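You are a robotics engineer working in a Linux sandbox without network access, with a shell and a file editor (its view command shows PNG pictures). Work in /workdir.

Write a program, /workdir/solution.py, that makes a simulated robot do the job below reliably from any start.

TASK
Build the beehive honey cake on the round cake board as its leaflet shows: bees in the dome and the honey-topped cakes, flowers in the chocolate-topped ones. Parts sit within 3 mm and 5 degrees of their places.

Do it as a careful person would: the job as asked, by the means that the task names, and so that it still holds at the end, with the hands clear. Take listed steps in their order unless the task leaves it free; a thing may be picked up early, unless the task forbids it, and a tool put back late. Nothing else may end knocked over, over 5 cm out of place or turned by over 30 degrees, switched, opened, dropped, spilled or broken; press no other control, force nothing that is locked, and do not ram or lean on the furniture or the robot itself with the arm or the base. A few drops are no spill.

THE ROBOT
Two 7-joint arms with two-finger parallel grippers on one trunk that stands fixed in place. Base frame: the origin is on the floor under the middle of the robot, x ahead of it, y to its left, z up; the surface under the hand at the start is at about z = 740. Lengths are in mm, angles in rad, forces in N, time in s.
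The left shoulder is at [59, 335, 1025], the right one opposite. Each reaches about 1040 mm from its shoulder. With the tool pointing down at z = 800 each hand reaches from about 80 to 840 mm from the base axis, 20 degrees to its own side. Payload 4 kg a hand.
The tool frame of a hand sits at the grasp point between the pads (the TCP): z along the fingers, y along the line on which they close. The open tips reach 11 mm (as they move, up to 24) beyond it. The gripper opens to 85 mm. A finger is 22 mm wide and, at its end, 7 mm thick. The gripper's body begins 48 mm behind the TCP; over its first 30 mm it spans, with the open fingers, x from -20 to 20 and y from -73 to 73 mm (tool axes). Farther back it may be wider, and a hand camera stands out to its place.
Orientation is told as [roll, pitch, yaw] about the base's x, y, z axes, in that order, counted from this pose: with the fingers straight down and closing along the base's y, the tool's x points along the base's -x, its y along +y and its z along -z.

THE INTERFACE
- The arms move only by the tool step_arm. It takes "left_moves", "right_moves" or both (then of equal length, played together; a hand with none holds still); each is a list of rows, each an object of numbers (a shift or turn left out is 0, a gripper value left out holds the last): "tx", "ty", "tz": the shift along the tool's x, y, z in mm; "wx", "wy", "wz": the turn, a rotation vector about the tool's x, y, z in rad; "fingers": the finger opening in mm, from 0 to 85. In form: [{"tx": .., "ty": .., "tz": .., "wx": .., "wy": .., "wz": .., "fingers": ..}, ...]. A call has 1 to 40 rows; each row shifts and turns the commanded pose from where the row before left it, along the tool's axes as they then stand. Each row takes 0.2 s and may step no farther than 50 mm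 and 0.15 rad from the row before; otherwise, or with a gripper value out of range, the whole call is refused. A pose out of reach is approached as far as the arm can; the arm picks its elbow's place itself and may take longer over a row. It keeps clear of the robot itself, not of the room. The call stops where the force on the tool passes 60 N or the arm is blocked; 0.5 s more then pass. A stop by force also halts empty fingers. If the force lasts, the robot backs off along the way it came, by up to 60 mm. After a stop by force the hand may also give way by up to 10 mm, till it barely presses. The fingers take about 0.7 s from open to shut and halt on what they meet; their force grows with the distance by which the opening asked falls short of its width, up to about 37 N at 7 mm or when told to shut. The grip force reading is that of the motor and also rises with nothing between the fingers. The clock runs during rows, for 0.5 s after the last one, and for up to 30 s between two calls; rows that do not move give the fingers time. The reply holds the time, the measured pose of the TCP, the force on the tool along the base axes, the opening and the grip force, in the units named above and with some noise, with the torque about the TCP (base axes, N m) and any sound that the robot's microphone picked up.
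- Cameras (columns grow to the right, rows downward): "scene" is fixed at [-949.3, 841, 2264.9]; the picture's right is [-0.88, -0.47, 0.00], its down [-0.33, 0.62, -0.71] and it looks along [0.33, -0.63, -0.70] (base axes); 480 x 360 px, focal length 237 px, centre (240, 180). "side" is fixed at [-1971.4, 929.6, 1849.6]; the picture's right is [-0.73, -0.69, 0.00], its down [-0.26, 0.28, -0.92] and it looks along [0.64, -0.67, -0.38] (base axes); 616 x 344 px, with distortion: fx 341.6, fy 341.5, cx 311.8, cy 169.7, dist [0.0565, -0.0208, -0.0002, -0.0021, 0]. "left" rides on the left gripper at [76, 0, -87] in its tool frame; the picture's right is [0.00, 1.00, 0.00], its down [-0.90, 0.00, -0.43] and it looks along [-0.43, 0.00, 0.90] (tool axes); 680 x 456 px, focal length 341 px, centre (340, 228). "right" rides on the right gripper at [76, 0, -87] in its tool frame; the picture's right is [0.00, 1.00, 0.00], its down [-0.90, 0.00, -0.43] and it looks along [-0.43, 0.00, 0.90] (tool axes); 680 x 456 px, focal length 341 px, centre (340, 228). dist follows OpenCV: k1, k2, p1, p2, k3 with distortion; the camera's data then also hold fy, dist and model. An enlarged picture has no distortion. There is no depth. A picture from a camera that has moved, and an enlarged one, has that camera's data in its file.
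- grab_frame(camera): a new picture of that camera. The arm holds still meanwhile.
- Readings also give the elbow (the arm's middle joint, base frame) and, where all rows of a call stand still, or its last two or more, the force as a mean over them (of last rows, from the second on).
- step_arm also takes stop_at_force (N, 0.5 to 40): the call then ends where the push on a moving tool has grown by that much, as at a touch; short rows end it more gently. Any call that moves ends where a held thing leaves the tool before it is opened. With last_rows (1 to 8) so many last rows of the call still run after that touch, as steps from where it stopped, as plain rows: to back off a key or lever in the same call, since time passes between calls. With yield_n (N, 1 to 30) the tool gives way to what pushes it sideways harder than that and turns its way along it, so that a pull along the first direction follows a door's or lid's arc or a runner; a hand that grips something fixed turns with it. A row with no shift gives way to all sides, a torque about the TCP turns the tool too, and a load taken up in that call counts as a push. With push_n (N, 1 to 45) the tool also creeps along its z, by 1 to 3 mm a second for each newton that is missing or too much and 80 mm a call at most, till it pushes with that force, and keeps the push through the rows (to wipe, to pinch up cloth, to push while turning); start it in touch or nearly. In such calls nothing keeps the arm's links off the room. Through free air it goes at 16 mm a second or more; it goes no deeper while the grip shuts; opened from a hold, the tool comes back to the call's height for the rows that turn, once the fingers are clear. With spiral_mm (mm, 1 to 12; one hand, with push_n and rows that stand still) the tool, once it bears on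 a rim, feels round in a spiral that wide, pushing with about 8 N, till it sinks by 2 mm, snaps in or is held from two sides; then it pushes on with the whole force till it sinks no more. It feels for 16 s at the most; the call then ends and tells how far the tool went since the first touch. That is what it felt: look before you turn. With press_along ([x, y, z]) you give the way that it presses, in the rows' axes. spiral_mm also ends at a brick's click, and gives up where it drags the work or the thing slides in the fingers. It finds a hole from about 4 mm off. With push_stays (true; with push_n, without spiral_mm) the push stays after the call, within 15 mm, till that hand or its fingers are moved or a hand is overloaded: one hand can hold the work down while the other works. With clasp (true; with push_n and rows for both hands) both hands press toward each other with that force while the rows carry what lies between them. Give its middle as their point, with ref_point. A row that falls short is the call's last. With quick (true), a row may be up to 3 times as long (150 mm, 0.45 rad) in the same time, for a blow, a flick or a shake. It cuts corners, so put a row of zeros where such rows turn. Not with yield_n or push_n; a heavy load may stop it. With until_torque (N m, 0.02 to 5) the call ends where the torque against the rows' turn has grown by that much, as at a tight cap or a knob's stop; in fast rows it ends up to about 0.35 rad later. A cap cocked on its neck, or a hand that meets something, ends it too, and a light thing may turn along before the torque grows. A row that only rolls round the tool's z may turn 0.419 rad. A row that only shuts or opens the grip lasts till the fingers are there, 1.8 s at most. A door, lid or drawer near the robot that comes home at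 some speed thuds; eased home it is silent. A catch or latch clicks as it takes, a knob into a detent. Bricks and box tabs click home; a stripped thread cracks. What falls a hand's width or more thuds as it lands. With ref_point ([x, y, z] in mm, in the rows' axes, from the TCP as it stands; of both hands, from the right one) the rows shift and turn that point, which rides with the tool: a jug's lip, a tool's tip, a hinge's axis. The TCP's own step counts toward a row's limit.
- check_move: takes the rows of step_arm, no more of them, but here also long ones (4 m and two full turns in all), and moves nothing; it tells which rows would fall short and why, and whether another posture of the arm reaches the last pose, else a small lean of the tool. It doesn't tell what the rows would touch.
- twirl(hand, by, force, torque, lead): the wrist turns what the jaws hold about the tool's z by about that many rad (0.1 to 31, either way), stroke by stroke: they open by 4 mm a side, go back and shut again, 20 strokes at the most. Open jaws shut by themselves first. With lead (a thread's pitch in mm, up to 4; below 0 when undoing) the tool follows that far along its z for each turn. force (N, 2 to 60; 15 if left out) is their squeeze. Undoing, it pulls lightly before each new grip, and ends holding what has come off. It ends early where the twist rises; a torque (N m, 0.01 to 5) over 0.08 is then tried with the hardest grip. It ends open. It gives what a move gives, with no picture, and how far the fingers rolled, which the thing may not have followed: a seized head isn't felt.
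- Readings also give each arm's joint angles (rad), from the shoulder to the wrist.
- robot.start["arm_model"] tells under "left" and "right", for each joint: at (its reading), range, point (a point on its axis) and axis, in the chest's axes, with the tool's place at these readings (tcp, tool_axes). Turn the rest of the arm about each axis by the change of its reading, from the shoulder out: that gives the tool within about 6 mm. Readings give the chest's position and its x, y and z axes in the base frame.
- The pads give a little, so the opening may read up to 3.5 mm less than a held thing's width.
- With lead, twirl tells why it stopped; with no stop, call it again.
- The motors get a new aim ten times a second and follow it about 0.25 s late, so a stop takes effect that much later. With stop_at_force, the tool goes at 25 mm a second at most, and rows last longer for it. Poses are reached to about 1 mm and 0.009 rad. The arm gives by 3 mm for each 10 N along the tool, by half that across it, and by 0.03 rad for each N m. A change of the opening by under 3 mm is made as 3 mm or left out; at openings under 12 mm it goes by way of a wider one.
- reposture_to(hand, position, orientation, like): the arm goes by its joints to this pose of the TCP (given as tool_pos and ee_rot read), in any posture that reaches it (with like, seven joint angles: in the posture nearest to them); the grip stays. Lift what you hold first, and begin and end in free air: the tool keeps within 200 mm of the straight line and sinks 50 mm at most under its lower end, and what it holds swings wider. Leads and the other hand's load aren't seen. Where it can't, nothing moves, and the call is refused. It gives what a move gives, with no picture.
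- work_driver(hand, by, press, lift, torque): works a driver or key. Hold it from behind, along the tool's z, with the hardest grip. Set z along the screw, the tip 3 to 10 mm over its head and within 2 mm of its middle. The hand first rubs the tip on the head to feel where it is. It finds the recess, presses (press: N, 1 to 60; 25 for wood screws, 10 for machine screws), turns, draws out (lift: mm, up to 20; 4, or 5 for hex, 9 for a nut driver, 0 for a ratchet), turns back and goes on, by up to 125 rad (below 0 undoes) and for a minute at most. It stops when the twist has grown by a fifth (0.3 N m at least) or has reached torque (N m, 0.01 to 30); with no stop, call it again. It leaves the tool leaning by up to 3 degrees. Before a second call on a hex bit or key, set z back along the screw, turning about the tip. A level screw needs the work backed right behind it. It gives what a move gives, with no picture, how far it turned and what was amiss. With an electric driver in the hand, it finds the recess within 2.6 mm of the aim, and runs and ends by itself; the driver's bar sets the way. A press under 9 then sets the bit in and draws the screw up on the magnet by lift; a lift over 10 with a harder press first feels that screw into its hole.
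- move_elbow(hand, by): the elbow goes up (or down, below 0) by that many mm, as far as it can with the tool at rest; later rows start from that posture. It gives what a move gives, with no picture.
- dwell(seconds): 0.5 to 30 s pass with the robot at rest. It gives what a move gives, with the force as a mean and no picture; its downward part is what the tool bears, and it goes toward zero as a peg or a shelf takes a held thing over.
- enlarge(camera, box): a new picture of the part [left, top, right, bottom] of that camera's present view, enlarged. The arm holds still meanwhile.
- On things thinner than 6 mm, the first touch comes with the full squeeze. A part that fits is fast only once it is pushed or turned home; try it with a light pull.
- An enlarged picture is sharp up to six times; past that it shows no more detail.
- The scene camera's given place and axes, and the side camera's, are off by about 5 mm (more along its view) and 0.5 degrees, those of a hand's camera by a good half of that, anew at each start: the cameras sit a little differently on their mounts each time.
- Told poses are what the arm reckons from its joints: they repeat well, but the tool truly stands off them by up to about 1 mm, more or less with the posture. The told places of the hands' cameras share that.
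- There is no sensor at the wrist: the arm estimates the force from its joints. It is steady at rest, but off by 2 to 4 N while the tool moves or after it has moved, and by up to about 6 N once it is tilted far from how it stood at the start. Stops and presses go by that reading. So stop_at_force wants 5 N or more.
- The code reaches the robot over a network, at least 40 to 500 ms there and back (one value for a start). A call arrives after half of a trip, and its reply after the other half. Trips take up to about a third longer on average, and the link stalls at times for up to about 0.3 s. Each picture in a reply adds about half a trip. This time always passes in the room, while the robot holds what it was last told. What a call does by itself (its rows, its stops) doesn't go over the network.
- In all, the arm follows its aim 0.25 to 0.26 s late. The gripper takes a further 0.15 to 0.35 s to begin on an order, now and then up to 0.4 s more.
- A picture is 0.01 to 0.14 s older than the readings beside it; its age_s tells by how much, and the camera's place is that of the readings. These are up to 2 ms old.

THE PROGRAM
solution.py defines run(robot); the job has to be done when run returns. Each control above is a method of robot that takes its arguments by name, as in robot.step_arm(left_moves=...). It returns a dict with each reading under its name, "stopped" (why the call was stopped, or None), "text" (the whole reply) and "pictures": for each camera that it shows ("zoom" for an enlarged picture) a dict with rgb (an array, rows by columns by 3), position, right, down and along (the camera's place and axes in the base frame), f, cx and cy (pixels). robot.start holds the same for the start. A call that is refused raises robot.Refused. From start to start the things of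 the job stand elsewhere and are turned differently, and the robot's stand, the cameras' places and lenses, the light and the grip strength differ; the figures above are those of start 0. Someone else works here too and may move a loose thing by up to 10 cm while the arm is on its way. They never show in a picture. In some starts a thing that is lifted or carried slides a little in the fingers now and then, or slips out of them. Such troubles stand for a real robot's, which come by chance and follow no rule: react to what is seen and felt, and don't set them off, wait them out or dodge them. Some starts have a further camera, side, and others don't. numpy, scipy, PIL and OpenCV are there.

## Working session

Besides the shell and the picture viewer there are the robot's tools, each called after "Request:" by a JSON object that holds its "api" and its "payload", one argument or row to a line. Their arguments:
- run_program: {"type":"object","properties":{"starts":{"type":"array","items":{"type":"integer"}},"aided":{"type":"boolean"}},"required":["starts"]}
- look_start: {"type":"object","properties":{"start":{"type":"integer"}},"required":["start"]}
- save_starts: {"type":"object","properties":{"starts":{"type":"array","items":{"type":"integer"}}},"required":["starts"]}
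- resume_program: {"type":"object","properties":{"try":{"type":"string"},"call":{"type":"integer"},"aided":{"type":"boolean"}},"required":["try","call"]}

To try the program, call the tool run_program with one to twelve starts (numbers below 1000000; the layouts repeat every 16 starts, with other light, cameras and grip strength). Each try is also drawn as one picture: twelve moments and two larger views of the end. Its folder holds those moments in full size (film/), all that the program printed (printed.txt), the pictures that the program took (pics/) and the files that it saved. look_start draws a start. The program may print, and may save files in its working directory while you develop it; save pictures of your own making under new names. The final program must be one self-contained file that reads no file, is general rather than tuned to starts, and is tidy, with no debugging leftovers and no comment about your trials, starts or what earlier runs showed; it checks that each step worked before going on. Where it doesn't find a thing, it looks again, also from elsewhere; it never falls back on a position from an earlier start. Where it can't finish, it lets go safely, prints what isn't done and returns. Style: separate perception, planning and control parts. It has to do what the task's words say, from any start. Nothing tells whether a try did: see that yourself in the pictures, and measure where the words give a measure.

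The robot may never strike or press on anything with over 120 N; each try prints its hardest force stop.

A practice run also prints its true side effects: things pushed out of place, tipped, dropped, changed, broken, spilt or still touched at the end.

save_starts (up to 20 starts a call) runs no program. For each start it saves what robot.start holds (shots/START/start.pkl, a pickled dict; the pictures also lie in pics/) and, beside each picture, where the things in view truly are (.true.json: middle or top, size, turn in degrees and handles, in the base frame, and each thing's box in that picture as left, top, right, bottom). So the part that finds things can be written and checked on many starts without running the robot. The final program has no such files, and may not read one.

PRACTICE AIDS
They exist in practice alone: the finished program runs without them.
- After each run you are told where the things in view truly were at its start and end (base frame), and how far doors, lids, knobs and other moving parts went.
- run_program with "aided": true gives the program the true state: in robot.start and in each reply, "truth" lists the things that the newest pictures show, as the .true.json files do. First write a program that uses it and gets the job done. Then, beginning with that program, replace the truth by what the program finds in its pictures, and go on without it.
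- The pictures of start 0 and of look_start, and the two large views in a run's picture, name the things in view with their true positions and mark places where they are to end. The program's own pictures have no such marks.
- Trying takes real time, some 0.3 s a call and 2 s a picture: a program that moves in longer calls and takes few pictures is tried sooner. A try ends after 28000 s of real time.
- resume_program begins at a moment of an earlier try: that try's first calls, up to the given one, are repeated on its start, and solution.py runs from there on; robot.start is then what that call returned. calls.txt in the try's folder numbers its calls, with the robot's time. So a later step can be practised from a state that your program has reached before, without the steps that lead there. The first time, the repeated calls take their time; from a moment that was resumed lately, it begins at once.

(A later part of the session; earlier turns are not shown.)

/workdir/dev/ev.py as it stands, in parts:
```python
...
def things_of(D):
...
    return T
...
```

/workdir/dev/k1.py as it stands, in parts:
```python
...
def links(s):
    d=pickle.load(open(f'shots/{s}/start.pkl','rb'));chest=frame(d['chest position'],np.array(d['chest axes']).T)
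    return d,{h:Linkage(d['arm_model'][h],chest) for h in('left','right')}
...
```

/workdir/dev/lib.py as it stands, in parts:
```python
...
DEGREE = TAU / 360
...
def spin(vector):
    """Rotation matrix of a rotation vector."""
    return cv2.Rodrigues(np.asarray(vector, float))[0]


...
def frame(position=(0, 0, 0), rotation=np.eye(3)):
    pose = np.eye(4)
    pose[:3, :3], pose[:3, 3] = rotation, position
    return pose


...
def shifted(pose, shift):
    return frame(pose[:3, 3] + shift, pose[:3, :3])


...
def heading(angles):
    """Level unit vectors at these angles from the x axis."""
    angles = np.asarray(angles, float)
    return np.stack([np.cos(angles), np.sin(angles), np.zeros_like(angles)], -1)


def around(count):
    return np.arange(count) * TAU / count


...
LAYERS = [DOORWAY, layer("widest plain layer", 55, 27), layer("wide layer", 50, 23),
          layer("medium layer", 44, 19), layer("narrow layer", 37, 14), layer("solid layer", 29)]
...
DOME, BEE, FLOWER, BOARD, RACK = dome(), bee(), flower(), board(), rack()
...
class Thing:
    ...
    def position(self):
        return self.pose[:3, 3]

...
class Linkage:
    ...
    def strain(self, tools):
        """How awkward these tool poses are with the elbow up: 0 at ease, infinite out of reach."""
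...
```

```bash
cd /workdir; cat src/44_hands.py src/50_job.py
```

```text
class Hands:
    """Both arms in the world that they know. One works while the other rests at its side."""

    def __init__(self, robot):
        readings = dict(robot.start)
        self.arms = [Arm(robot, side, readings) for side in ("right", "left")]
        self.world = World()
        self.active = self.arms[0]
        self.load = self.grasp = None        # what the active arm holds, and how
        self.way_out = None                  # the height at which it is clear of the parts again

    def travel(self, arm, goal, gap=None):
        if arm is not self.active:
            self.park()
            self.active = arm
        if self.load:
            balls = laden_balls(self.load.kind, self.grasp)
        else:
            balls = np.vstack([hand_balls(arm.gap), hand_balls(arm.gap if gap is None else gap)])
        found = route(self.world, arm.linkage, arm.joints, arm.aim, goal, balls, [self.load])
        if not found:
            raise Mishap("the arm has no free way")
        arm.follow(found[0], gap)
        if gap is not None and abs(arm.gap - min(gap, FULL_GAP)) > 3:
            arm.set_gap(gap)

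    def park(self):
        arm = self.active
        if not arm.at_home:
            try:
                self.travel(arm, arm.home)
            except Mishap:
                back = unit(arm.home[:3, 3] - arm.aim[:3, 3]) * (100, 100, 0)
                arm.move(shifted(arm.aim, back + (arm.home[2, 3] - arm.aim[2, 3]) * Z))
        arm.go_home()

    def back_off(self):
        """Comes straight up from among the parts."""
        arm = self.active
        if self.way_out is not None and self.way_out > arm.aim[2, 3] + 8:
            arm.rise(self.way_out - arm.aim[2, 3])
        self.way_out = None

    def go_and_look(self, target, eyes, points=None, margin=12.0):
        """A view of the target from one of the eyes, the earlier ones preferred."""
        options = [(cost + (arm is not self.active), tool, arm) for arm in self.arms
                   for cost, tool in viewpoints(self.world, arm, target, eyes)]
        for _, tool, arm in sorted(options, key=lambda option: option[0]):
            if route(self.world, arm.linkage, arm.joints, arm.aim, tool, hand_balls(arm.gap)):
                self.travel(arm, tool)
                return arm.look(points, margin)
        raise Mishap("there is no place to look from")

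    def measure(self, view, thing, earlier=()):
        """Brings a thing's pose up to date from a view. Tells whether the view shows it."""
        fit = track(view, thing, self.world.things, earlier)
        if fit:
            self.world.correct(thing, fit.pose)
        return fit is not None

    def take(self, part, step):
        """Comes down on the part, looking twice on the way, grips it and lifts it."""
        arm, grasp, planned = step.arm, step.grasp, part.pose
        tool, views = planned @ grasp.tool, []
        self.travel(arm, shifted(tool, HOVER * Z), grasp.width + 2 * FINGER_PLAY)
        self.way_out = arm.aim[2, 3]
        clear = part.hull[:, 2].max() + 6 - pad_bottom(tool, grasp.width)
        for _ in range(2):
            view = arm.look(part.hull, 16)
            if not self.measure(view, part, views):
                raise Lost(part)
            views.append(view.screened(part, self.world.things))
            shift, turn = part.position - planned[:3, 3], spin_vector(part.pose @ inv(planned))
            if norm(shift) > 8 or norm(turn) > 0.3:
                raise Mishap("it lies otherwise than it seemed")
            tool = frame(planned[:3, 3] + shift * (1, 1, 0),
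                         spin(turn * Z) @ planned[:3, :3]) @ grasp.tool
            arm.align(shifted(tool, clear * Z), 1.5 if len(views) == 1 else 0.8)
        arm.lower_to(tool[2, 3])
        if not arm.grip(grasp.width - (1.5 if part.kind.tip else max(3.6, grasp.width / 10))):
            arm.set_gap(grasp.width + 2 * FINGER_PLAY)
            raise Mishap("the fingers closed on nothing")
        held = inv(arm.pose) @ part.pose
        held[1, 3] = (inv(tool) @ part.pose)[1, 3]
        self.load, self.grasp = part, grasp._replace(tool=inv(held))
        part.base, part.studied, part.pinch = None, False, inv(held)
        self.back_off()

    def load_hull(self):
        return apply(self.active.pose @ inv(self.grasp.tool), self.load.kind.shape.hull.vertices)

    def check_load(self, view):
        """Measures how the part sits in the fingers, where it may have slid."""
        part = self.load
        fit = track_held(view, part.kind, inv(self.grasp.tool))
        if not fit:
            if self.active.grip_force > LEAST_GRIP / 2:
                self.lay_down()
            else:
                self.let_go()
            raise Lost(part)
        part.pose, self.grasp = view.tool @ fit.pose, self.grasp._replace(tool=inv(fit.pose))

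    def let_go(self):
        self.load.pose, self.load = self.active.pose @ inv(self.grasp.tool), None
        self.active.set_gap(self.grasp.width + 2 * FINGER_PLAY)

    def put(self, step):
        """Brings the held part over its site, looks at both twice, lowers it and lets go."""
        arm, part, site = self.active, self.load, step.site
        anchor, kind = site.anchor, part.kind
        planned = anchor.pose if anchor else np.eye(4)

        def target():
            moved = anchor.pose @ inv(planned) if anchor else np.eye(4)
            turn = yaw_of(moved) if anchor and anchor.kind is BOARD else 0.0
            return frame(apply(moved, step.pose[:3, 3]), spin(turn * Z) @ step.pose[:3, :3])

        self.travel(arm, shifted(letting_go(site, target(), self.grasp), HOVER * Z))
        self.way_out, views = arm.aim[2, 3], []
        for _ in range(2):
            view = arm.look(np.vstack([self.load_hull(), *([anchor.hull] if anchor else [])]), 8)
            self.check_load(view)
            if anchor and not self.measure(view, anchor, views) and not views:
                raise Lost(anchor)
            views.append(view.screened(anchor or part, map(copy.copy, self.world.besides(anchor))))
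            pose = target()
            poised = shifted(pose @ self.grasp.tool, (max(kind.tip - kind.seat, POCKET_DEPTH) + 4) * Z)
            arm.align(poised, 1.5 if len(views) == 1 else 0.5)
        arm.lower_to(letting_go(site, pose, self.grasp)[2, 3])
        self.let_go()
        part.pose, part.base = pose, site.base
        self.back_off()
        if not self.measure(arm.look(part.hull, 16), part):
            raise Lost(part)

    def lay_down(self):
        """Lays the held part on a free spot of the table, however it sits in the fingers."""
        arm, part, hull = self.active, self.load, self.load_hull()
        lowest = min(hull[:, 2].min(), pad_bottom(arm.pose, arm.gap)) - PAD_LIFT
        hovers = [shifted(arm.aim, spot - (*hull.mean(0)[:2], lowest - HOVER))
                  for spot in self.world.free_spots(part, 6)]
        down = arm.aim[2, 3] + TABLE - lowest
        for hover in sorted(hovers, key=arm.linkage.strain):
            with suppress(Mishap):
                self.travel(arm, hover)
                break
        self.way_out, part.lost = arm.aim[2, 3], True
        with suppress(Mishap):
            arm.lower_to(down)
        self.let_go()
        self.back_off()


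# ======================================================================================
# The job
# ======================================================================================

AIMED_AT = 1.8, 3.5 * DEGREE         # a part that was just put farther off than this is set again
TOLERATED = 2.7, 4.5 * DEGREE        # the task's tolerance, less that of a measurement
BEARABLE = 4.0, 10 * DEGREE          # work goes on atop a part that seems no farther off than this
ATTEMPTS, ROUNDS = 14, 3

# Stations of the survey: rows of (x, z, forward lean), and each arm's y.
SURVEY_ROWS = (440, 1030, 0), (640, 1150, 0.7), (610, 1030, 0.12), (740, 1030, 0.55)
SURVEY_COLUMNS = {"right": (-400, -80), "left": (470, 170)}
SURVEY_SHIFTS = (0, 0, 0), (-30, -60, 20), (-30, 60, 20)


class Job:
    def __init__(self, robot):
        self.hands, self.places = Hands(robot), leaflet()
        self.world, self.survey_shifts = self.hands.world, itertools.cycle(SURVEY_SHIFTS)

    @property
    def board(self):
        return next(iter(self.world.all_of(BOARD)), None)

    def wake(self):
        """Sends the arms to their sides, and measures where their cameras sit."""
        for arm in self.hands.arms:
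            views = arm.look_at_pads()
            with suppress(Mishap):
                arm.go_home()
            calibrate(arm.camera, views + arm.look_at_pads())

    def survey(self):
        """Looks the whole table over, in pairs of pictures, for what is missing of the kit and
        for what is in the way. Each survey looks from other places than the one before."""
        pairs, world, shift = [], self.world, next(self.survey_shifts)
        for arm in self.hands.arms:
            for row, (x, z, lean) in enumerate(SURVEY_ROWS):
                turn = spin(-lean * Y) @ spin(TAU / 2 * Z) @ POINTING_DOWN
                for y in SURVEY_COLUMNS[arm.side][::(-1) ** row]:
                    with suppress(Mishap):
                        self.hands.travel(arm, frame(np.add((x, y, z), shift), turn), 0)
                        first = arm.look()
                        arm.move(shifted(arm.aim, 40 * Y), 41)
                        pairs.append((first, arm.look()))
        world.things += detect([view for view, _ in pairs if view.tool[2, 3] < 1100], KINDS,
                               world.things)
        if pairs:
            world.set_clutter(pillars(np.vstack([stereo_points(*pair, world.things)
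                                                 for pair in pairs])))

    def confirm(self, thing, pose, first):
        """Tells whether a close look, from another side than the first, shows the thing there."""
        away = unit((pose[:3, 3] - first.eye) * (1, 1, 0)) * 60
        eyes = [pose[:3, 3] + aside + (-back, 0, 190) for back in (0, 70, 140)
                for aside in (away, np.cross(away, Z), np.cross(Z, away))]
        found = replace(thing, pose=pose, base=None)
        view, others = self.hands.go_and_look(found.position, eyes, found.hull, 20), self.world.besides(thing)
        fit = track(view, found, others, [first.screened(found, others)])
        if not fit or fit.quality < SURE - 0.05 or any(
                overlap(Thing(thing.kind, fit.pose), other) for other in others if other.kind is thing.kind):
            return False
        self.world.correct(thing, fit.pose)
        thing.base, thing.studied, thing.lost = self.world.under(thing), False, False
        return True

    def search(self, thing):
        """Finds a lost thing again: from where the hand is, then from above round where it was.
        If it is nowhere near, it is forgotten."""
        last = np.r_[thing.position[:2], TABLE]
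        for offset in [None, 0 * X, *(110 * heading(around(4)))]:
            with suppress(Mishap):
                if offset is None:
                    view = self.hands.active.look()
                else:
                    eyes = [last + offset + (-back, 0, 300) for back in (0, 100, 200)]
                    view = self.hands.go_and_look(last + offset, eyes)
                if any(self.confirm(thing, pose, view)
                       for pose in sightings(view, thing, self.world.besides(thing))):
                    return
        self.world.forget(thing)

    def find_doorway(self, ring):
        """Looks at the ring's side from one way after another, to learn how it is turned.
        A doorway that no view shows is taken to be in the part that was not seen."""
        unseen, bearing = np.ones(360), yaw_of(ring.pose) - TAU / 4
        for _ in range(5):
            eyes = [ring.position + out * heading(bearing + aside) + up * Z
                    for aside in (0, 0.35, -0.35, 0.7, -0.7) for out, up in ((190, 190), (150, 170))]
            view = self.hands.go_and_look(ring.position, eyes, ring.hull)
            if not self.hands.measure(view, ring):
                raise Lost(ring)
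            darkness = doorway_darkness(view.screened(ring, self.world.things), ring)
            unseen[np.isfinite(darkness)] = 0
            best = np.argmax(np.nan_to_num(darkness))
            ring.studied = darkness[best] > 0.4 and np.isfinite(darkness[[best - 2, best - 358]]).all()
            if not darkness[best] > 0.25:
                best = np.argmax(sum(np.roll(unseen, step) * (90 - abs(step)) for step in range(-45, 46)))
            bearing = best * DEGREE
            if ring.studied:
                break
        ring.pose = ring.pose @ level(0 * Z, bearing + TAU / 4 - yaw_of(ring.pose))

    def is_filled(self, place, limits=TOLERATED):
        part = place.part
        return (part in self.world.things and not part.lost
                and part.base is (place.below.part if place.below else self.board)
                and part.base is not None and (part.studied or part.kind is not DOORWAY)
                and np.less(misplacement(place, self.board), limits).all())

    def recover(self):
        """Gets the hand clear, checks what it holds, and finds whatever is lost."""
        hands = self.hands
        hands.back_off()
        if hands.load:
            with suppress(Lost):
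                hands.check_load(hands.active.look(hands.load_hull()))
        if hands.load and any(thing.lost for thing in self.world.things):
            hands.lay_down()
        for thing in list(self.world.things):
            if thing.lost and thing in self.world.things:
                self.search(thing)

    def bring(self, part, goals, done):
        """Moves a part toward the goal sites, transfer by transfer, until it is seen to be done."""
        hands, made, failed = self.hands, [], []
        for _ in range(ATTEMPTS):
            step = None
            try:
                self.recover()
                if part not in self.world.things or not goals():
                    break
                if part.kind is DOORWAY and not part.studied and not hands.load:
                    self.find_doorway(part)
                if not hands.load and done():
                    return True
                grip = (hands.active, hands.grasp) if hands.load else None
                step = plan_step(self.world, hands.arms, part, goals(), grip, made, failed)
                if step:
                    if not hands.load:
                        hands.take(part, step)
                    hands.put(step)
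                    made.append(step)
                elif hands.load:
                    hands.lay_down()
                elif not hands.active.at_home:
                    hands.park()
                else:
                    break
            except Mishap as mishap:
                print(f"{part.kind.name}: {mishap}")
                if step and not isinstance(mishap, Lost):
                    failed.append(step)
        self.free_hand()
        return False

    def set_aside(self, part):
        """Lays a part on a free spot of the table, after whatever rests on it."""
        start = part.position
        return (all(self.set_aside(load) for load in self.world.resting_on(part))
                and self.bring(part, lambda: [site for site in table_sites(self.world, part)
                                              if flat_distance(site.poses[0][:3, 3], start) > 80],
                               lambda: part.base is None and flat_distance(part.position, start) > 60))

    def fill(self, place):
        """Brings a part to the place: any that is free, after taking away what lies on it or in
        the place, and if need be the loose parts round it. Tells whether one is seen to sit there."""
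        world = self.world

        def goals():
            ready = self.board and (not place.below or self.is_filled(place.below, BEARABLE))
            return [goal_site(place, self.board)] if ready else []

        def bring():
            in_the_way = [thing for site in goals() for thing in world.taking_up(place.part, site)]
            return (all(self.set_aside(thing) for thing in world.resting_on(place.part) + in_the_way)
                    and self.bring(place.part, goals, lambda: self.is_filled(place, AIMED_AT))
                    or self.is_filled(place))

        taken = [other.part for other in self.places
                 if other is not place and self.is_filled(other, BEARABLE)]
        parts = [part for part in world.all_of(place.kind) if part not in taken]
        parts.sort(key=lambda part: (part is not place.part, not part.base, -world.room_around(part)))
        for place.part in parts:
            if bring():
                return True
        return bool(parts) and any(
            place.part in world.things and goals() and self.set_aside(other) and bring()
            for other in world.loose_near(place.part))

    def inspect(self):
        """Looks at the board and at each thing on it once more."""
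        hands, board = self.hands, self.board
        for stack in ([place.part for place in self.places
                       if self.is_filled(place) and flat_distance(place.point, foot.point) < 1]
                      for foot in self.places if not foot.below):
            if stack:
                top = stack[-1].top
                eyes = [top + (-back, 0, up) for up in (170, 220) for back in (0, 60, 120)]
                if not hands.measure(hands.go_and_look(top, eyes), board):
                    raise Lost(board)
                wide = hands.active.look(np.vstack([part.hull for part in stack]))
                for part in stack:
                    view = hands.active.look(part.hull) if part.kind.tip and len(stack) > 2 else wide
                    part.lost = not hands.measure(view, part)

    def free_hand(self):
        with suppress(Mishap):
            self.hands.back_off()
            if self.hands.load:
                self.hands.lay_down()

    def open_places(self):
        return [place for place in self.places if not self.is_filled(place)]

    def build(self):
        """Fills the places in their order, then checks them all; what is amiss is done again."""
        self.wake()
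        for _ in range(ROUNDS):
            for place in self.places:
                for _ in SURVEY_SHIFTS:
                    if any(len(self.world.all_of(kind)) < kind.count for kind in (BOARD, place.kind)):
                        self.survey()
                if not self.is_filled(place) and not self.fill(place):
                    break
            else:
                with suppress(Mishap):
                    self.inspect()
                    if not self.open_places():
                        return

    def finish(self):
        """Lets go, takes the hands away and tells what isn't done."""
        self.free_hand()
        with suppress(Mishap):
            self.hands.park()
        undone = Counter(place.kind.name for place in self.open_places())
        if undone:
            print("Not in place:", ", ".join(f"{count} x {name}" for name, count in undone.items()))


def run(robot):
    job = Job(robot)
    try:
        job.build()
    finally:
        job.finish()
```

```bash
cd /workdir; cat build.py; cat dev/rec.py dev/log.py dev/x2.py dev/state.py; cat dev/l.sh; cat dev/sub.py; ls; ls runs 2>/dev/null | head -50
```

```text
import glob,sys
src=''.join(open(f).read() for f in sorted(glob.glob('/workdir/src/*.py')))
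open('/workdir/dev/lib.py','w').write(src.rstrip()+'\n')
if len(sys.argv)>1:
    extra=''.join('\n\n'+open(f).read() for f in sys.argv[1:] if f!='final')
    open('/workdir/solution.py','w').write(src.rstrip()+'\n'+extra)
import pickle,time
np.set_printoptions(precision=2,suppress=True,linewidth=200)
class Recorder:
    def __init__(s,robot):
        s.robot=robot;s.start=robot.start;s.Refused=robot.Refused;s.last={k:v for k,v in robot.start.items() if k not in('pictures','arm_model')};s.n=0;s.calls=0;s.truth=robot.start.get('truth')
    def __getattr__(s,name):
        def call(**k):
            r=getattr(s.robot,name)(**k);s.calls+=1
            if r.get('pictures'):
                s.truth=r.get('truth');pic=dict(list(r['pictures'].values())[0]);pic['png']=cv2.imencode('.png',pic.pop('rgb'))[1]
                pickle.dump(dict(pic=pic,side=k['camera'],r=s.last,truth=s.truth,call=s.calls),open('p%03d.pkl'%s.n,'wb'));s.n+=1
            elif 'time' in r: s.last={k:v for k,v in r.items() if k!='pictures'}
            return r
        return call
def fs(f): return '%s yaw %.1f tilt %.1f q %.2f seen %.2f'%(f.pose[:3,3],np.degrees(yaw_of(f.pose)),np.degrees(tilt_of(f.pose)),f.quality,f.seen)
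# development instrumentation: records pictures and prints what the job believes
import sys,traceback
NAME={'round cake board':BOARD,'doorway cake layer':DOORWAY,'widest plain cake layer':LAYERS[1],'wide cake layer':LAYERS[2],'medium cake layer':LAYERS[3],'narrow cake layer':LAYERS[4],'solid cake layer':LAYERS[5],'glazed cake dome':DOME,'honey-topped comb cake':HONEY,'chocolate-topped comb cake':CHOCOLATE,'sugar bee':BEE,'sugar flower':FLOWER}
G={};EV=[];LOG=open('log.txt','w')
def say(*a): print('%4.0f c%d'%(G['r'].last['time'],G['r'].calls),*a,file=LOG,flush=True)
def mid(kind,pose):
    h=kind.shape.cloud;return apply(pose,(h.min(0)+h.max(0))/2)
def vs(kind,pose):
    T=G['r'].truth;T=T['things'] if isinstance(T,dict) else T
    c=[u for u in T or [] if NAME.get(u['name']) is kind]
    if not c: return ''
    u=min(c,key=lambda u:norm(u['centre']-mid(kind,pose)));return 'ERR %s true yaw %s tilt %s foot %s'%((mid(kind,pose)-u['centre']).round(1),u['yaw'],u['tilt'],u['foot_top_z'][0])
def desc(T): return 'lean %.0f az %.0f cam%s'%(np.degrees(np.arccos(-T[2,2].round(6))),np.degrees(np.arctan2(T[1,2],T[0,2])) if T[2,2]>-.999 else np.degrees(np.arctan2(T[1,0],T[0,0])),'^' if T[2,0]>.05 else 'v' if T[2,0]<-.05 else '-')
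def dump(things): return [(KINDS.index(t.kind),t.pose,things.index(t.base) if t.base in things else None,t.studied,t.lost,t.pinch) for t in things]
def after(owner,name,fn):
    old=owner[name] if isinstance(owner,dict) else getattr(owner,name)
    def new(*a,**k):
        t0=time.process_time();r=old(*a,**k);G['dt']=time.process_time()-t0;fn(r,*a,**k);return r
    if isinstance(owner,dict): owner[name]=new
    else: setattr(owner,name,new)
def _track(r,view,thing,things,earlier=()):
    EV.append(dict(ev='track',pic=view.i,things=dump(things),i=things.index(thing) if thing in things else None,earlier=[v.i for v in earlier],fit=r and tuple(r)))
    say('  p%d'%view.i,thing.kind.name[:9],'NONE' if r is None else fs(r)+' d %s '%(r.pose[:3,3]-thing.position).round(1),vs(thing.kind,thing.pose if r is None else r.pose))
def _held(r,view,kind,held,*a,**k):
    EV.append(dict(ev='held',pic=view.i,kind=KINDS.index(kind),held=held,fit=r and r.pose,squash=r and r.squash));q=r and 'q %.2f sq %.2f'%(r.quality,r.squash);r=r and r.pose
    say('  p%d'%view.i,'held',q,'NONE' if r is None else 'd %s turn %s'%((r[:3,3]-held[:3,3]).round(1),np.degrees(spin_vector(r@inv(held))).round(1)),vs(kind,view.tool@(held if r is None else r)))
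def _plan(st,world,arms,part,goals,grip=None,*a):
    say('PLAN',part.kind.name,part.position.round(),'%.0fs'%G['dt'],st and '%s cost %.1f w%.1f %s > %s %s'%(st.arm.side,st.cost,st.grasp.width,'HELD' if grip else desc(part.pose@st.grasp.tool),'goal' if st.site in goals else 'hold' if st.site.base else 'table',desc(st.pose@st.grasp.tool)))
    if not grip: checkpoint()
def checkpoint():
    j=G['job'];T=j.world.things
    pickle.dump(dict(things=dump(T),cells=np.array(j.world.clutter.data),parts=[T.index(p.part) if p.part in T else None for p in j.places],cams={a.side:(a.camera.mount,a.camera.cast) for a in j.hands.arms},active=j.hands.active.side),open('ck%d.pkl'%G['r'].calls,'wb'))
def _look(v,arm,*a,**k): v.i=G['r'].n-1
after(globals(),'track',_track);after(globals(),'track_held',_held);after(globals(),'plan_step',_plan);after(Arm,'look',_look)
after(globals(),'detect',lambda r,views,kinds,*a:say('detect p%d %.0fs'%(views[-1].i,G['dt']),[(t.kind.name[:9],t.position.round().tolist()) for t in r] if len(kinds)<5 else ('missing',[k.name for k in KINDS for _ in range(k.count-sum(t.kind is k for t in [*r,*a[0]]))])))
after(globals(),'calibrate',lambda f,*a:say('cal %.2f'%f.quality))
after(Arm,'set_gap',lambda r,a,*g:say('  gap asked %.1f is %.1f force %.1f'%(g[-1],a.gap,a.grip_force)))
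after(Arm,'lower_to',lambda r,a,z,*k:say('  lowered off',np.r_[a.offset(G['goal'])[:2],a.pose[2,3]-z].round(1),'F',a.read('wrist_force'),'gap %.1f grip %.1f'%(a.gap,a.grip_force)))
after(Arm,'align',lambda r,a,g,p:G.update(goal=g))
after(Job,'find_doorway',lambda r,j,t:say('door yaw %.1f'%np.degrees(yaw_of(t.pose)),vs(t.kind,t.pose)))
def mis(j,p):
    if p.part not in j.world.things or not j.board: return '-'
    r=misplacement(p,j.board);return '%.1f/%.1f'%(r[0],np.degrees(r[1]))
after(Job,'is_filled',lambda r,j,p,*l:l and p.part and p.part.base and l[0] is AIMED_AT and say('CHECK',p.kind.name,mis(j,p),r))
after(Job,'inspect',lambda r,j:say('INSPECT',*[mis(j,p)+'' if j.is_filled(p) else '!'+mis(j,p) for p in j.places]))
after(Job,'fill',lambda r,j,p:say('FILL',j.places.index(p),p.kind.name,r))
after(Hands,'lay_down',lambda r,h:say('LAID DOWN'))
after(Mishap,'__init__',lambda r,s,*a:say('MISHAP',*a))
def _job(r,j,robot):
    G['job']=j;S=globals().get('STATE')
    if S:
        S=pickle.loads(S);T=j.world.things=[Thing(KINDS[k],p,None,*s) for k,p,b,*s in S['things']];j.world.clutter=cKDTree(S['cells'])
        for t,(k,p,b,*s) in zip(T,S['things']): t.base=None if b is None else T[b]
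        for p,i in zip(j.places,S['parts']): p.part=None if i is None else T[i]
        for a in j.hands.arms:
            a.camera.mount,a.camera.cast=S['cams'][a.side]
            if a.side==S['active']: j.hands.active=a
        j.wake=lambda:None
after(Job,'__init__',_job)
_run=run
def run(robot):
    G['r']=Recorder(robot)
    try: _run(G['r'])
    except Exception: traceback.print_exc(file=LOG);print(traceback.format_exc()[-400:])
    finally:
        pickle.dump(EV,open('events.pkl','wb'));pickle.dump({a.side:a.camera.mount for a in G['job'].hands.arms},open('mounts.pkl','wb'));checkpoint();say('END cpu %.0f'%time.process_time())
def rd(a,n=3):
    s='%.1f/%.1f'%(a.gap,a.grip_force)
    for _ in range(n):
        with suppress(Mishap): a.call('dwell',seconds=.5)
        s+=' %.1f/%.1f'%(a.gap,a.grip_force)
    return s
def tru(k):
    T=G['r'].truth;T=T['things'] if isinstance(T,dict) else T
    u=[u for u in T if NAME.get(u['name']) is k][0];return np.r_[u['centre'],u['yaw'],u['tilt']],u
def trial(j,t,mode,sq,az):
    h=j.hands;a=h.active;k=t.kind;axis=heading(az);turn=np.c_[np.cross(Z,axis),axis,-Z];inner=np.sqrt(abs(k.bore**2-121))
    if mode=='wall': w=k.radius-inner;off=(k.radius+inner)/2;op=w+8;gaps=w-sq+3.05*np.arange(2,-1,-1)
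    elif mode=='out': w=2*k.radius;off=0;op=w+8;gaps=w-sq+3.05*np.arange(2,-1,-1)
    else: w=2*inner-14;off=0;op=w-9;gaps=w+sq-3.05*np.arange(2,-1,-1)
    T=lambda:frame(t.position+off*axis+((9.5 if mode=='in' else k.waist-k.bite)+fingertip(w))*Z,turn)
    if norm((inv(a.aim)@T())[:2,3])>15 or norm(spin_vector(inv(a.aim)@T()))>.5: h.travel(a,shifted(T(),40*Z),op)
    a.set_gap(op);a.move(shifted(T(),22*Z));v=a.look(t.hull);p0,u=tru(k);t.pose=level((*p0[:2],740));h.measure(v,t);t.pose=level((*t.position[:2],740))
    a.align(shifted(T(),22*Z),.8);out=''
    try:
        a.lower_to(T()[2,3]);a.set_gap(*gaps);out=rd(a,2);a.rise(20);out+=' up '+rd(a,0);a.look();out+=' %s'%(tru(k)[0]-p0);a.lower_to(T()[2,3]+.5)
    except Mishap as m: out+=' MISHAP '+str(m)[:60]
    try: a.set_gap(op);a.rise(22)
    except Mishap as m: out+=' RELEASE '+str(m)[:60];a.rise(22)
    v=a.look(t.hull);f=refine([v],k.shape.pinched(inv(t.pose)@a.pose,.01),t.pose,resting(k));say('X',k.name[:6],mode,sq,out,'end',tru(k)[0]-p0,'dent %.0f%% q%.0f'%(100*f.squash,100*f.quality))
def build(j):
    for k,az,sqs in((LAYERS[4],-1.8,(2.5,4,5.5,7.4)),):
        t=j.world.all_of(k)[0];j.set_aside(t)
        for sq in sqs:
            for d in np.arange(6)*.09: trial(j,t,'out',sq,az+d)
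Job.build=build;Job.finish=lambda j:None
import sys
open('/workdir/dev/_state.py','w').write('STATE=%r\n'%open(f'/workdir/runs/{sys.argv[1]}/ck{sys.argv[2]}.pkl','rb').read())
#!/bin/bash
# dev/l.sh RUN from_time to_time [grep]
awk -v a=$2 -v b=$3 '$1>=a && $1<=b' runs/$1/log.txt | grep -E "${4:-.}" | sed -E 's/\[ +/[/g; s/ +\]/]/g; s/  +/ /g; s/true yaw/Y/; s/ seen [0-9.]+//; s/([0-9]\.[0-9])[0-9]([] ])/\1\2/g; s/\.( |\])/\1/g; s/\.0( |\]|$)/\1/g'
import glob
def sub(f,a,b):
    f,=glob.glob(f'/workdir/src/{f}*') if f[0].isdigit() else ['/workdir/'+f]
    s=open(f).read();assert s.count(a)==1,(f,a,s.count(a));open(f,'w').write(s.replace(a,b))
def between(f,a,z,b):
    f,=glob.glob(f'/workdir/src/{f}*') if f[0].isdigit() else ['/workdir/'+f]
    s=open(f).read();assert s.count(a)==1,(f,a,s.count(a));i=s.index(a);j=s.index(z,i+1) if z else len(s);open(f,'w').write(s[:i]+b+s[j:])
bak
build.py
dev
old
pics
runs
shots
solution.py
src
start0
tools_overview.py
view
002_start0
003_start0
004_start0
005_start0
006_start0
007_start0
008_start0
008_start1
009_start2
009_start3
009_start4
009_start5
009_start6
009_start7
010_start3
010_start5
010_start8
010_start9
011_start2
012_start0
012_start2
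013_start0
013_start2
014_start0
015_start0
016_start0
016_start2
016_start6
016_start7
017_start0
017_start10
017_start11
018_start0
019_start0
020_start0
```

```bash
cd /workdir; cat dev/mock.py dev/q3.py dev/p2.py; ls dev
```

```text
# python3 -m dev.mock CKFILE seed pdrop pmove : the job's logic on a kinematic mock with ideal perception
from dev.ev import *
ck,seed,pdrop,pmove=sys.argv[1],int(sys.argv[2]),float(sys.argv[3]),float(sys.argv[4]);rng=np.random.default_rng(seed);V=os.environ.get('V')
S=pickle.load(open(glob.glob(f'runs/{ck}/ck*.pkl' if '/' not in ck else ck)[0] if '/' in ck else min(glob.glob(f'runs/{ck}/ck*.pkl'),key=lambda f:int(f.split('ck')[-1][:-4])),'rb'))
TW=World();TW.things=things_of(S['things']);TW.clutter=cKDTree(S['cells'])
class Robot:
    class Refused(Exception): pass
    def __init__(s):
        s.start=pickle.load(open('shots/0/start.pkl','rb'));r=s.r={k:v for k,v in s.start.items() if k!='pictures'};s.t=0;s.pics=0;s.held={}
        chest=frame(r['chest position'],np.array(r['chest axes']).T);s.L={h:Linkage(r['arm_model'][h],chest) for h in('left','right')}
        s.T={h:toolpose(r,h) for h in s.L}
    def reply(s,h,stopped=None):
        s.r[h+'_tool_pos']=s.T[h][:3,3];s.r[h+'_ee_rot']=Rotation.from_matrix(s.T[h][:3,:3]@POINTING_DOWN).as_euler('xyz');s.r[h+'_grip_force']=3. if h in s.held else .1;s.t+=.8
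        return dict(s.r,stopped=stopped,text='')
    def release(s,h,fall):
        t,rel=s.held.pop(h);k=t.kind;b=TW.under(t)
        if k.tip:
            for c in TW.things:
                if c.kind in(HONEY,CHOCOLATE,DOME) and flat_distance(c.position,t.position)<2 and tilt_of(t.pose)<.1 and t.position[2]-c.top[2]<k.tip:
                    assert not TW.resting_on(c);t.pose=level(c.top+k.seat*Z,yaw_of(t.pose)+rng.normal()*.02);t.base=c;return
        for n in range(99):
            if fall or n: t.pose=frame(t.position+np.r_[rng.normal(size=2)*(fall+2*n),0],spin(rng.normal()*.2*Z)@t.pose[:3,:3])
            t.base=TW.under(Thing(k,shifted(t.pose,300*Z))) if 0 else TW.under(t)
            rest=max([r for r in k.rests if not k.tip or r[2,2]<.8],key=lambda r:r[2,:3]@t.pose[2,:3]);p=level((*t.position[:2],t.floor),yaw_of(t.pose@inv(rest)))@rest
            if not fall or TW.room(np.c_[apply(p,k.shape.hull.vertices),np.zeros(len(k.shape.hull.vertices))],[t])>-1: break
        if t.base and t.base.kind is BOARD and any(pl.kind.radius==k.radius and not pl.below and flat_distance(apply(t.base.pose,pl.point),p[:3,3])<2 for pl in leaflet()): p=shifted(p,-6*Z)
        t.pose=p
    def step_arm(s,stop_at_force=None,**k):
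        (key,rows),=k.items();h=key[:-6];assert 1<=len(rows)<=40
        drop=rng.integers(len(rows)) if h in s.held and 'fingers' not in rows[0] and rng.random()<pdrop else -1
        for i,w in enumerate(rows):
            d=np.array([w.get(n,0) for n in('tx','ty','tz','wx','wy','wz')]);assert norm(d[:3])<=50 and norm(d[3:])<=.15,d;s.t+=.2
            s.T[h]=s.T[h]@frame(d[:3],spin(d[3:]));q=s.L[h].follow(np.array(s.r[h+'_joint angles']),[s.T[h]],-.05);assert q is not None;s.r[h+'_joint angles']=q
            if h in s.held: s.held[h][0].pose=s.T[h]@s.held[h][1]
            gap=s.r[h+'_finger_gap'];tip=apply(s.T[h],18*Z)
            if 'fingers' in w:
                assert 0<=w['fingers']<=85;s.r[h+'_finger_gap']=w['fingers']
                if h in s.held and w['fingers']>gap: s.release(h,0)
                elif h not in s.held and w['fingers']<gap and len(rows)==3 and i==2:
                    t=min((t for t in TW.things if t.kind not in(BOARD,RACK) and not TW.resting_on(t)),key=lambda t:t.kind.shape.distance(t.pose,tip))
                    if t.kind.shape.distance(t.pose,tip)<10: s.held[h]=t,inv(s.T[h])@t.pose;t.base=None
            near=[t for t in TW.things if t.kind.shape.distance(t.pose,tip)<25]
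            if TW.room(placed(s.T[h],hand_balls(s.r[h+'_finger_gap'])),near+[x[0] for x in s.held.values()])<-1: print('  COLLISION',s.T[h][:3,3])
            if i==drop: t=s.held[h][0];s.release(h,6);print('%4.0f  *drop'%s.t,t.kind.name,t.position.round(),t.base and t.base.kind.name);return s.reply(h,'the held thing left the tool')
        return s.reply(h)
    def reposture_to(s,hand,position,orientation,like):
        s.T[hand]=s.L[hand].forward(np.array(like))[0];s.r[hand+'_joint angles']=like;return s.reply(hand)
    def dwell(s,seconds): return s.reply('left')
    def pic(s,f=341.,c=(340,228)): s.pics+=1;s.t+=.5;return dict(s.start['pictures']['left'],f=f,cx=c[0],cy=c[1])
    def grab_frame(s,camera): return dict(pictures={camera:s.start['pictures'][camera] if s.t==0 else s.pic()})
    def enlarge(s,camera,box):
        assert 0<=box[0]<box[2]<=680 and 0<=box[1]<box[3]<=456;z=680/(box[2]-box[0]);return dict(pictures=dict(zoom=s.pic(341*z,((340-box[0])*z,(228-box[1])*z))))
R=Robot()
def seen(v,t): return v.shows(apply(t.pose,t.kind.shape.hull.vertices)).mean()>.15
def noisy(t,like=None):
    p=frame(t.position+np.r_[rng.normal(size=2)*.3,0],t.pose[:3,:3])
    return p if t.kind.shows_yaw else level(p[:3,3],0 if like is None else yaw_of(like))
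def m_track(view,thing,things,earlier=()):
    c=[t for t in TW.all_of(thing.kind) if norm(t.position-thing.position)<12 and seen(view,t)]
    if c and not c[0].base and c[0].kind is not BOARD and not R.held and not TW.resting_on(c[0]) and rng.random()<pmove:
        for _ in range(20):
            p=shifted(c[0].pose,rng.uniform(20,100)*heading(rng.uniform(0,7)))
            if TW.room(np.r_[p[:3,3],c[0].kind.radius+5][None],c)>0: c[0].pose=p;print('%4.0f  *moved'%R.t,thing.kind.name);return None
    return Fit(noisy(c[0],thing.pose),.95,1) if c else None
def m_held(view,kind,held): return next((Fit(rel if kind.shows_yaw else held,.95,1) for t,rel in R.held.values()),None)
def m_detect(views,kinds,known=(),floor=TABLE):
    return [Thing(t.kind,noisy(t)) for t in TW.things if t.kind in kinds and abs(t.floor-floor)<7 and not t.in_hole and any(seen(v,t) for v in views) and not any(overlap(t,o) for o in known)]
def m_dark(view,ring):
    t=TW.all_of(DOORWAY)[0];w=heading(around(360));d=np.exp(-(wrap(around(360)-yaw_of(t.pose)+TAU/4)/.1)**2)*.8
    return np.where((unit(view.eye-ring.position-59*w)*w).sum(1)>.3,d,np.nan)
lib.track,lib.track_held,lib.detect,lib.doorway_darkness=m_track,m_held,m_detect,m_dark
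lib.calibrate=lambda *a:None;lib.stereo_points=lambda *a:np.zeros((0,3));lib.pillars=lambda p:S['cells']
if hasattr(lib,'by_colour'): lib.by_colour=lambda view,kind,*a:[noisy(t) for t in TW.all_of(kind) if seen(view,t)]
_p=lib.plan_step;N=[0]
def plan(world,arms,part,goals,grip=None,*a):
    t0=time.time();st=_p(world,arms,part,goals,grip,*a);N[0]+=1
    if V or not st or st.cost>12: print('%4.0f'%R.t,part.kind.name,part.position.round(),'%.0fs'%(time.time()-t0),st and '%s %.1f w%.0f %s'%(st.arm.side,st.cost,st.grasp.width,'goal' if st.site in goals else 'hold' if st.site.base else 'table'))
    return st
lib.plan_step=plan
lib.run(R)
b=TW.all_of(BOARD)[0];bad=[]
for i,p in enumerate(leaflet()):
    t=min(TW.all_of(p.kind),key=lambda t:norm(t.position-apply(b.pose,p.point)))
    if norm(t.position-apply(b.pose,p.point))>3 or p.kind.folds and abs(wrap(yaw_of(t.pose)-yaw_of(b.pose),TAU/p.kind.folds))>5*DEGREE: bad.append(i)
print('END',ck,'t %.0f pics %d plans %d cpu %.0f'%(R.t,R.pics,N[0],time.process_time()),'BAD %s'%bad if bad else 'ok')
# re-run track on recorded events, from the truth's z, and compare with truth
from dev.ba import *
import collections
def mid(kind,pose):
    h=kind.shape.cloud;return apply(pose,(h.min(0)+h.max(0))/2)
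st=collections.defaultdict(list)
for run in sys.argv[1:]:
    R=Run(run)
    for e in events(run):
        t0=time.time()
        if e['ev']=='held':
            k=KINDS[e['kind']];v=R[e['pic']];f=track_held(v,k,e['held']);p0=v.tool@e['held'];f=f and f._replace(pose=v.tool@f.pose);key='held'
        elif e['i'] is not None:
            T=things_of(e['things']);t=T[e['i']];k=t.kind;v=R[e['pic']];p0=t.pose
            if t.in_hole: t.pose=level(t.base.top+k.seat*Z,yaw_of(t.pose))
            f=track(v,t,T);key='based' if t.base else 'table'
        else: continue
        u=truth_of(v,k,p0)
        if not u: continue
        near=norm(u['centre']-mid(k,p0))<15
        if not f or not near:
            if f or near: print(run,e['pic'],k.name,key,'MISS' if near else 'FALSE %.2f'%f.quality,u['tilt'])
            continue
        d=mid(k,f.pose)-u['centre'];dt=np.degrees(tilt_of(f.pose))-u['tilt']
        dy=np.degrees(wrap(np.arctan2(f.pose[1,0],f.pose[0,0])-u['yaw']*DEGREE,TAU/k.folds)) if k.folds and k is not DOORWAY else 0
        if norm(d)>2.5 or abs(dt)>4 or abs(dy)>3: print(run,e['pic'],k.name,key,'q %.2f'%f.quality,d,'tilt %d %+.1f yaw %+.1f'%(u['tilt'],dt,dy))
        else: st[k.name[:9],key].append([*d,dt,dy,f.quality,time.time()-t0])
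for k,a in sorted(st.items()):
    a=np.array(a);print('%-10s%-6s n%3d'%(*k,len(a)),'rms',np.sqrt((a[:,:5]**2).mean(0)).round(1),'z %+.1f q %.2f min %.2f t %.1f'%(a[:,2].mean(),a[:,5].mean(),a[:,5].min(),a[:,6].max()))
# why has a part no grasp? python3 -m dev.p2 RUN x y
from dev.ev import *
from dev.p1 import FA,links,desc
S=pickle.load(open(min(glob.glob(f'runs/{sys.argv[1]}/ck*.pkl'),key=lambda f:int(f.split('ck')[-1][:-4])),'rb'));W=World();W.things=things_of(S['things']);W.clutter=cKDTree(S['cells'])
p=np.array(list(map(float,sys.argv[2:4])));part=min(W.things,key=lambda t:flat_distance(t.position,p));d,L=links(0);arms=[FA(h,L[h]) for h in L]
print(part.kind.name,part.pose.round(2));print([(t.kind.name,t.position.round()) for t in W.things if flat_distance(t.position,p)<t.kind.radius+90]);c=S['cells']
G=list(grasps_of(part.kind,part.pose,part.floor));rows=[]
for g in G:
    T=part.pose@g.tool
    for a in arms:
        s=(a.linkage.strain(T)+a.linkage.strain(shifted(T,50*Z)))/2
        if s<np.inf: rows.append((min(W.room(placed(T,pad_balls(g.width+8)),[part]),W.room(placed(T,body_balls(g.width+8)),[part])-2),a.side,s,g.width,desc(T),headroom(placed(T,body_balls(g.width+8)))))
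for r in sorted(rows,reverse=True)[:8]: print('room %.1f %s strain %.1f w %.0f %s head %.0f'%r)
R=Run(sys.argv[1]);vs=[R[i] for i in range(10,42,2)];vs=sorted([v for v in vs if v.shows(part.position[None])[0]],key=lambda v:norm(v.eye-part.position))[:2];ims=[]
for v in vs:
    im=draw(v,[]);
    for q in v.project(c): cv2.circle(im,tuple(q.astype(int).tolist()),1,(0,0,255),-1)
    q=v.project(part.position);h=100;ims.append(cv2.warpAffine(im,np.array([[300/h,0,300-q[0]*300/h],[0,300/h,230-q[1]*300/h]]),(600,460)))
cv2.imwrite('view/a.png',np.hstack(ims))
_state.py
arm0.py
ba.py
ba1.py
ba2.py
ba3.py
ba4.py
base.py
cal0.pkl
cal0b.pkl
cal0b.py
colstat.py
d1.py
e1.py
e2.py
e3.py
ev.py
g.py
k1.py
k2.py
l.sh
lib.py
log.py
m1.py
m10.py
m11.py
m2.py
m3.py
m4.py
m5.py
m6.py
m7.py
m8.py
m9.py
mock.py
mont.py
p1.py
p2.py
q1.py
q2.py
q3.py
q4.py
rec.py
s1.py
s2.py
s3.py
s4.py
s5.py
show.py
state.py
sub.py
u.py
v.py
x1.py
x2.py
```

```bash
cd /workdir; cat dev/ev.py dev/p1.py | head -70; python3 - <<'E'
from dev.ev import *
from dev.p1 import links
S=pickle.load(open('runs/017_start0/ck102.pkl','rb'))
for t in things_of(S['things']):
    if t.kind in LAYERS or t.kind is BOARD: print(t.kind.name,t.position.round())
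E
ls shots | head -40 | tr '\n' ' '; ls shots/0 shots/0/pics
```

```text
# python3 -m dev.ev RUN cols pics... : draw the recorded fits on the recorded pictures
from dev.v import *
def events(run): return pickle.load(open(f'runs/{run}/events.pkl','rb'))
def things_of(D):
    T=[Thing(KINDS[k],p,None,*s) for k,p,b,*s in D]
    for t,(k,p,b,*s) in zip(T,D): t.base=None if b is None else T[b]
    return T
if __name__=='__main__':
    run=sys.argv[1];R=Run(run);E=events(run);c=int(sys.argv[2]);ims=[]
    for a in sys.argv[3:]:
        a=list(map(int,a.split('-')))
        for i in range(a[0],a[-1]+1):
            v=R[i];it=[]
            for e in E:
                if e['pic']!=i or os.environ.get('RAW'): continue
                if e['ev']=='track' and e['i'] is not None: k,p=e['things'][e['i']][:2];it.append((KINDS[k].shape,e['fit'][0] if e['fit'] else p,'%.2f'%e['fit'][1] if e['fit'] else 'NONE'))
                if e['ev']=='held': it.append((KINDS[e['kind']].shape,KINDS[e['kind']].shape.pinched(inv(e['held']),0).pressed(v.tool@(e['held'] if e['fit'] is None else e['fit']),e.get('squash') or 0),'NONE' if e['fit'] is None else ''))
            ims.append(draw(v,it))
    montage(ims,'view/a.png',cols=c,w=min(680,1360//c))
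# offline dry run of the planner on recorded worlds
from dev.s4 import *
from dev.k1 import links
class FA:
    def __init__(s,side,l): s.side=side;s.linkage=l;s.home()
    def home(s): s.joints=s.linkage.home;s.aim=s.linkage.forward(s.joints)[0];s.at_home=True
def desc(T): return 'lean %2.0f az %4.0f cam%s'%(np.degrees(np.arccos(-T[2,2].round(6))),np.degrees(np.arctan2(T[1,2],T[0,2])) if T[2,2]>-.999 else np.degrees(np.arctan2(T[1,0],T[0,0])),'^' if T[2,0]>.05 else 'v' if T[2,0]<-.05 else '-')
def dry(run,verbose=0):
    W=world_of(run);d,L=links(0);arms=[FA(h,L[h]) for h in L];board=W.all_of(BOARD)[0];P=leaflet();n=0;T0=time.time();out=[]
    for pl in P:
        free=[t for t in W.all_of(pl.kind) if not any(p.part is t for p in P)]
        if not free: continue
        part=pl.part=free[0];txt=[];c0=None;p0=part.position.round()[:2]
        for k in range(5):
            t0=time.time();g=goal_site(pl,board);st=plan_step(W,arms,part,[g])
            if not st: txt.append('NO PLAN');c0=99;break
            a=st.arm;n+=1;c0=st.cost if c0 is None else c0
            for o in arms:
                if o is not a: o.home()
            A,B=part.pose@st.grasp.tool,letting_go(st.site,st.pose,st.grasp)
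            txt.append('%s %.1f w%.0f %s rm%.0f > %s %s drop %.0f (%.0fs)'%(a.side[0],st.cost,st.grasp.width,desc(A),W.room(placed(A,hand_balls(st.grasp.width+8)),[part,part.base]),'goal' if st.site is g else 'hold' if st.site.base else 'table',desc(B),B[2,3]-(st.pose@st.grasp.tool)[2,3],time.time()-t0))
            for T,bl in((A,hand_balls(st.grasp.width+8)),(B,laden_balls(part.kind,st.grasp))):
                r=route(W,a.linkage,a.joints,a.aim,shifted(T,HOVER*Z),bl,[part]);a.joints=r[1];a.aim=r[0][-1];a.at_home=False
            part.pose=st.pose;part.base=st.site.base
            if st.site is g: break
        if c0>(8 if pl.kind is BEE else 2.5) or verbose: out.append('  %s %s '%(pl.kind.name[:9],p0)+' | '.join(txt))
    print(run,'transfers',n,'cpu %.0f'%(time.time()-T0));print('\n'.join(out))
if __name__=='__main__':
    for r in sys.argv[1:]: dry(r,os.environ.get('V'))
board [653.  96. 766.]
doorway layer [653.  96. 760.]
wide layer [845. 449. 740.]
widest plain layer [754. 300. 740.]
narrow layer [ 790. -430.  740.]
medium layer [611. 476. 740.]
solid layer [ 866. -184.  740.]
0 1 10 11 12 13 14 15 2 3 4 5 6 7 8 9 shots/0:
pics
start.pkl

shots/0/pics:
000_left.json
000_left.png
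000_left.true.json
000_right.json
000_right.png
000_right.true.json
000_scene.json
000_scene.png
000_scene.true.json
000_side.json
000_side.png
000_side.true.json
```

```bash
cd /workdir; python3 build.py; cat > dev/r1.py <<'E'
# which lean does each ring need in each layout
from dev.ev import *
from dev.p1 import links
import json
for s in range(16):
    d,L=links(s);T={}
    for f in glob.glob(f'shots/{s}/pics/*.true.json'):
        j=json.load(open(f));j=j['things'] if isinstance(j,dict) else j
        for u in j:
            if 'layer' in u['name'] or 'board' in u['name']: T[u['name'][:7]]=np.array(u['centre'])
    out=[]
    for n,p in T.items():
        if n[:4] in('narr','soli'): continue
        res=[]
        for lean in (0,8,15,20,26,35,42):
            best=np.inf
            for l in L.values():
                for az in around(24):
                    ax=heading(az)
                    for sg in(1,-1):
                        turn=spin(sg*lean*DEGREE*ax)@np.c_[np.cross(Z,ax),ax,-Z];t=frame((p[0],p[1],750)-23*turn[:,2],turn)
                        best=min(best,(l.strain(t)+l.strain(shifted(t,50*Z)))/2)
            res.append(best)
        if res[0]>.8: out.append('%s %s %s'%(n,p[:2].round(),np.round(res,1)))
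    print(s,'board',T.get('round c',np.zeros(3))[:2].round(),*out,sep='\n   ')
E
python3 -m dev.r1 | tr '\n' ' ' | sed 's/  */ /g; s/ \([0-9]*\) board/\n\1 board/g'
```

```text
0 board [653. 95.] wide ca [845. 448.] [inf inf 1. 0.3 0.1 0.1 0.2]
1 board [653. 196.]
2 board [619. 47.] wide ca [804. 395.] [inf 0.5 0. 0.1 0.1 0.2 0.1]
3 board [655. 0.]
4 board [605. 100.]
5 board [641. 156.] wide ca [754. 507.] [inf 0.2 0. 0.1 0.1 0.1 0.1]
6 board [637. 147.] wide ca [768. 511.] [inf 0.3 0. 0.1 0.1 0.1 0.1]
7 board [610. 100.] wide ca [829. 453.] [inf inf 0.4 0.1 0.1 0.2 0.2] medium [401. 355.] [1.3 0.2 0. 0. 0. 0. 0. ]
8 board [676. 217.]
9 board [655. 150.] wide ca [854. 494.] [inf inf inf 0.4 0.2 0.2 0.2]
10 board [588. 104.] wide ca [828. 437.] [inf inf 0.4 0.1 0.2 0.2 0.2]
11 board [663. 98.]
12 board [605. 100.] wide ca [861. 430.] [inf inf inf 0.4 0.2 0.1 0.2]
13 board [567. 104.]
14 board [655. 150.] medium [409. 310.] [1.1 0.2 0. 0. 0. 0. 0. ]
15 board [655. 150.] 
```

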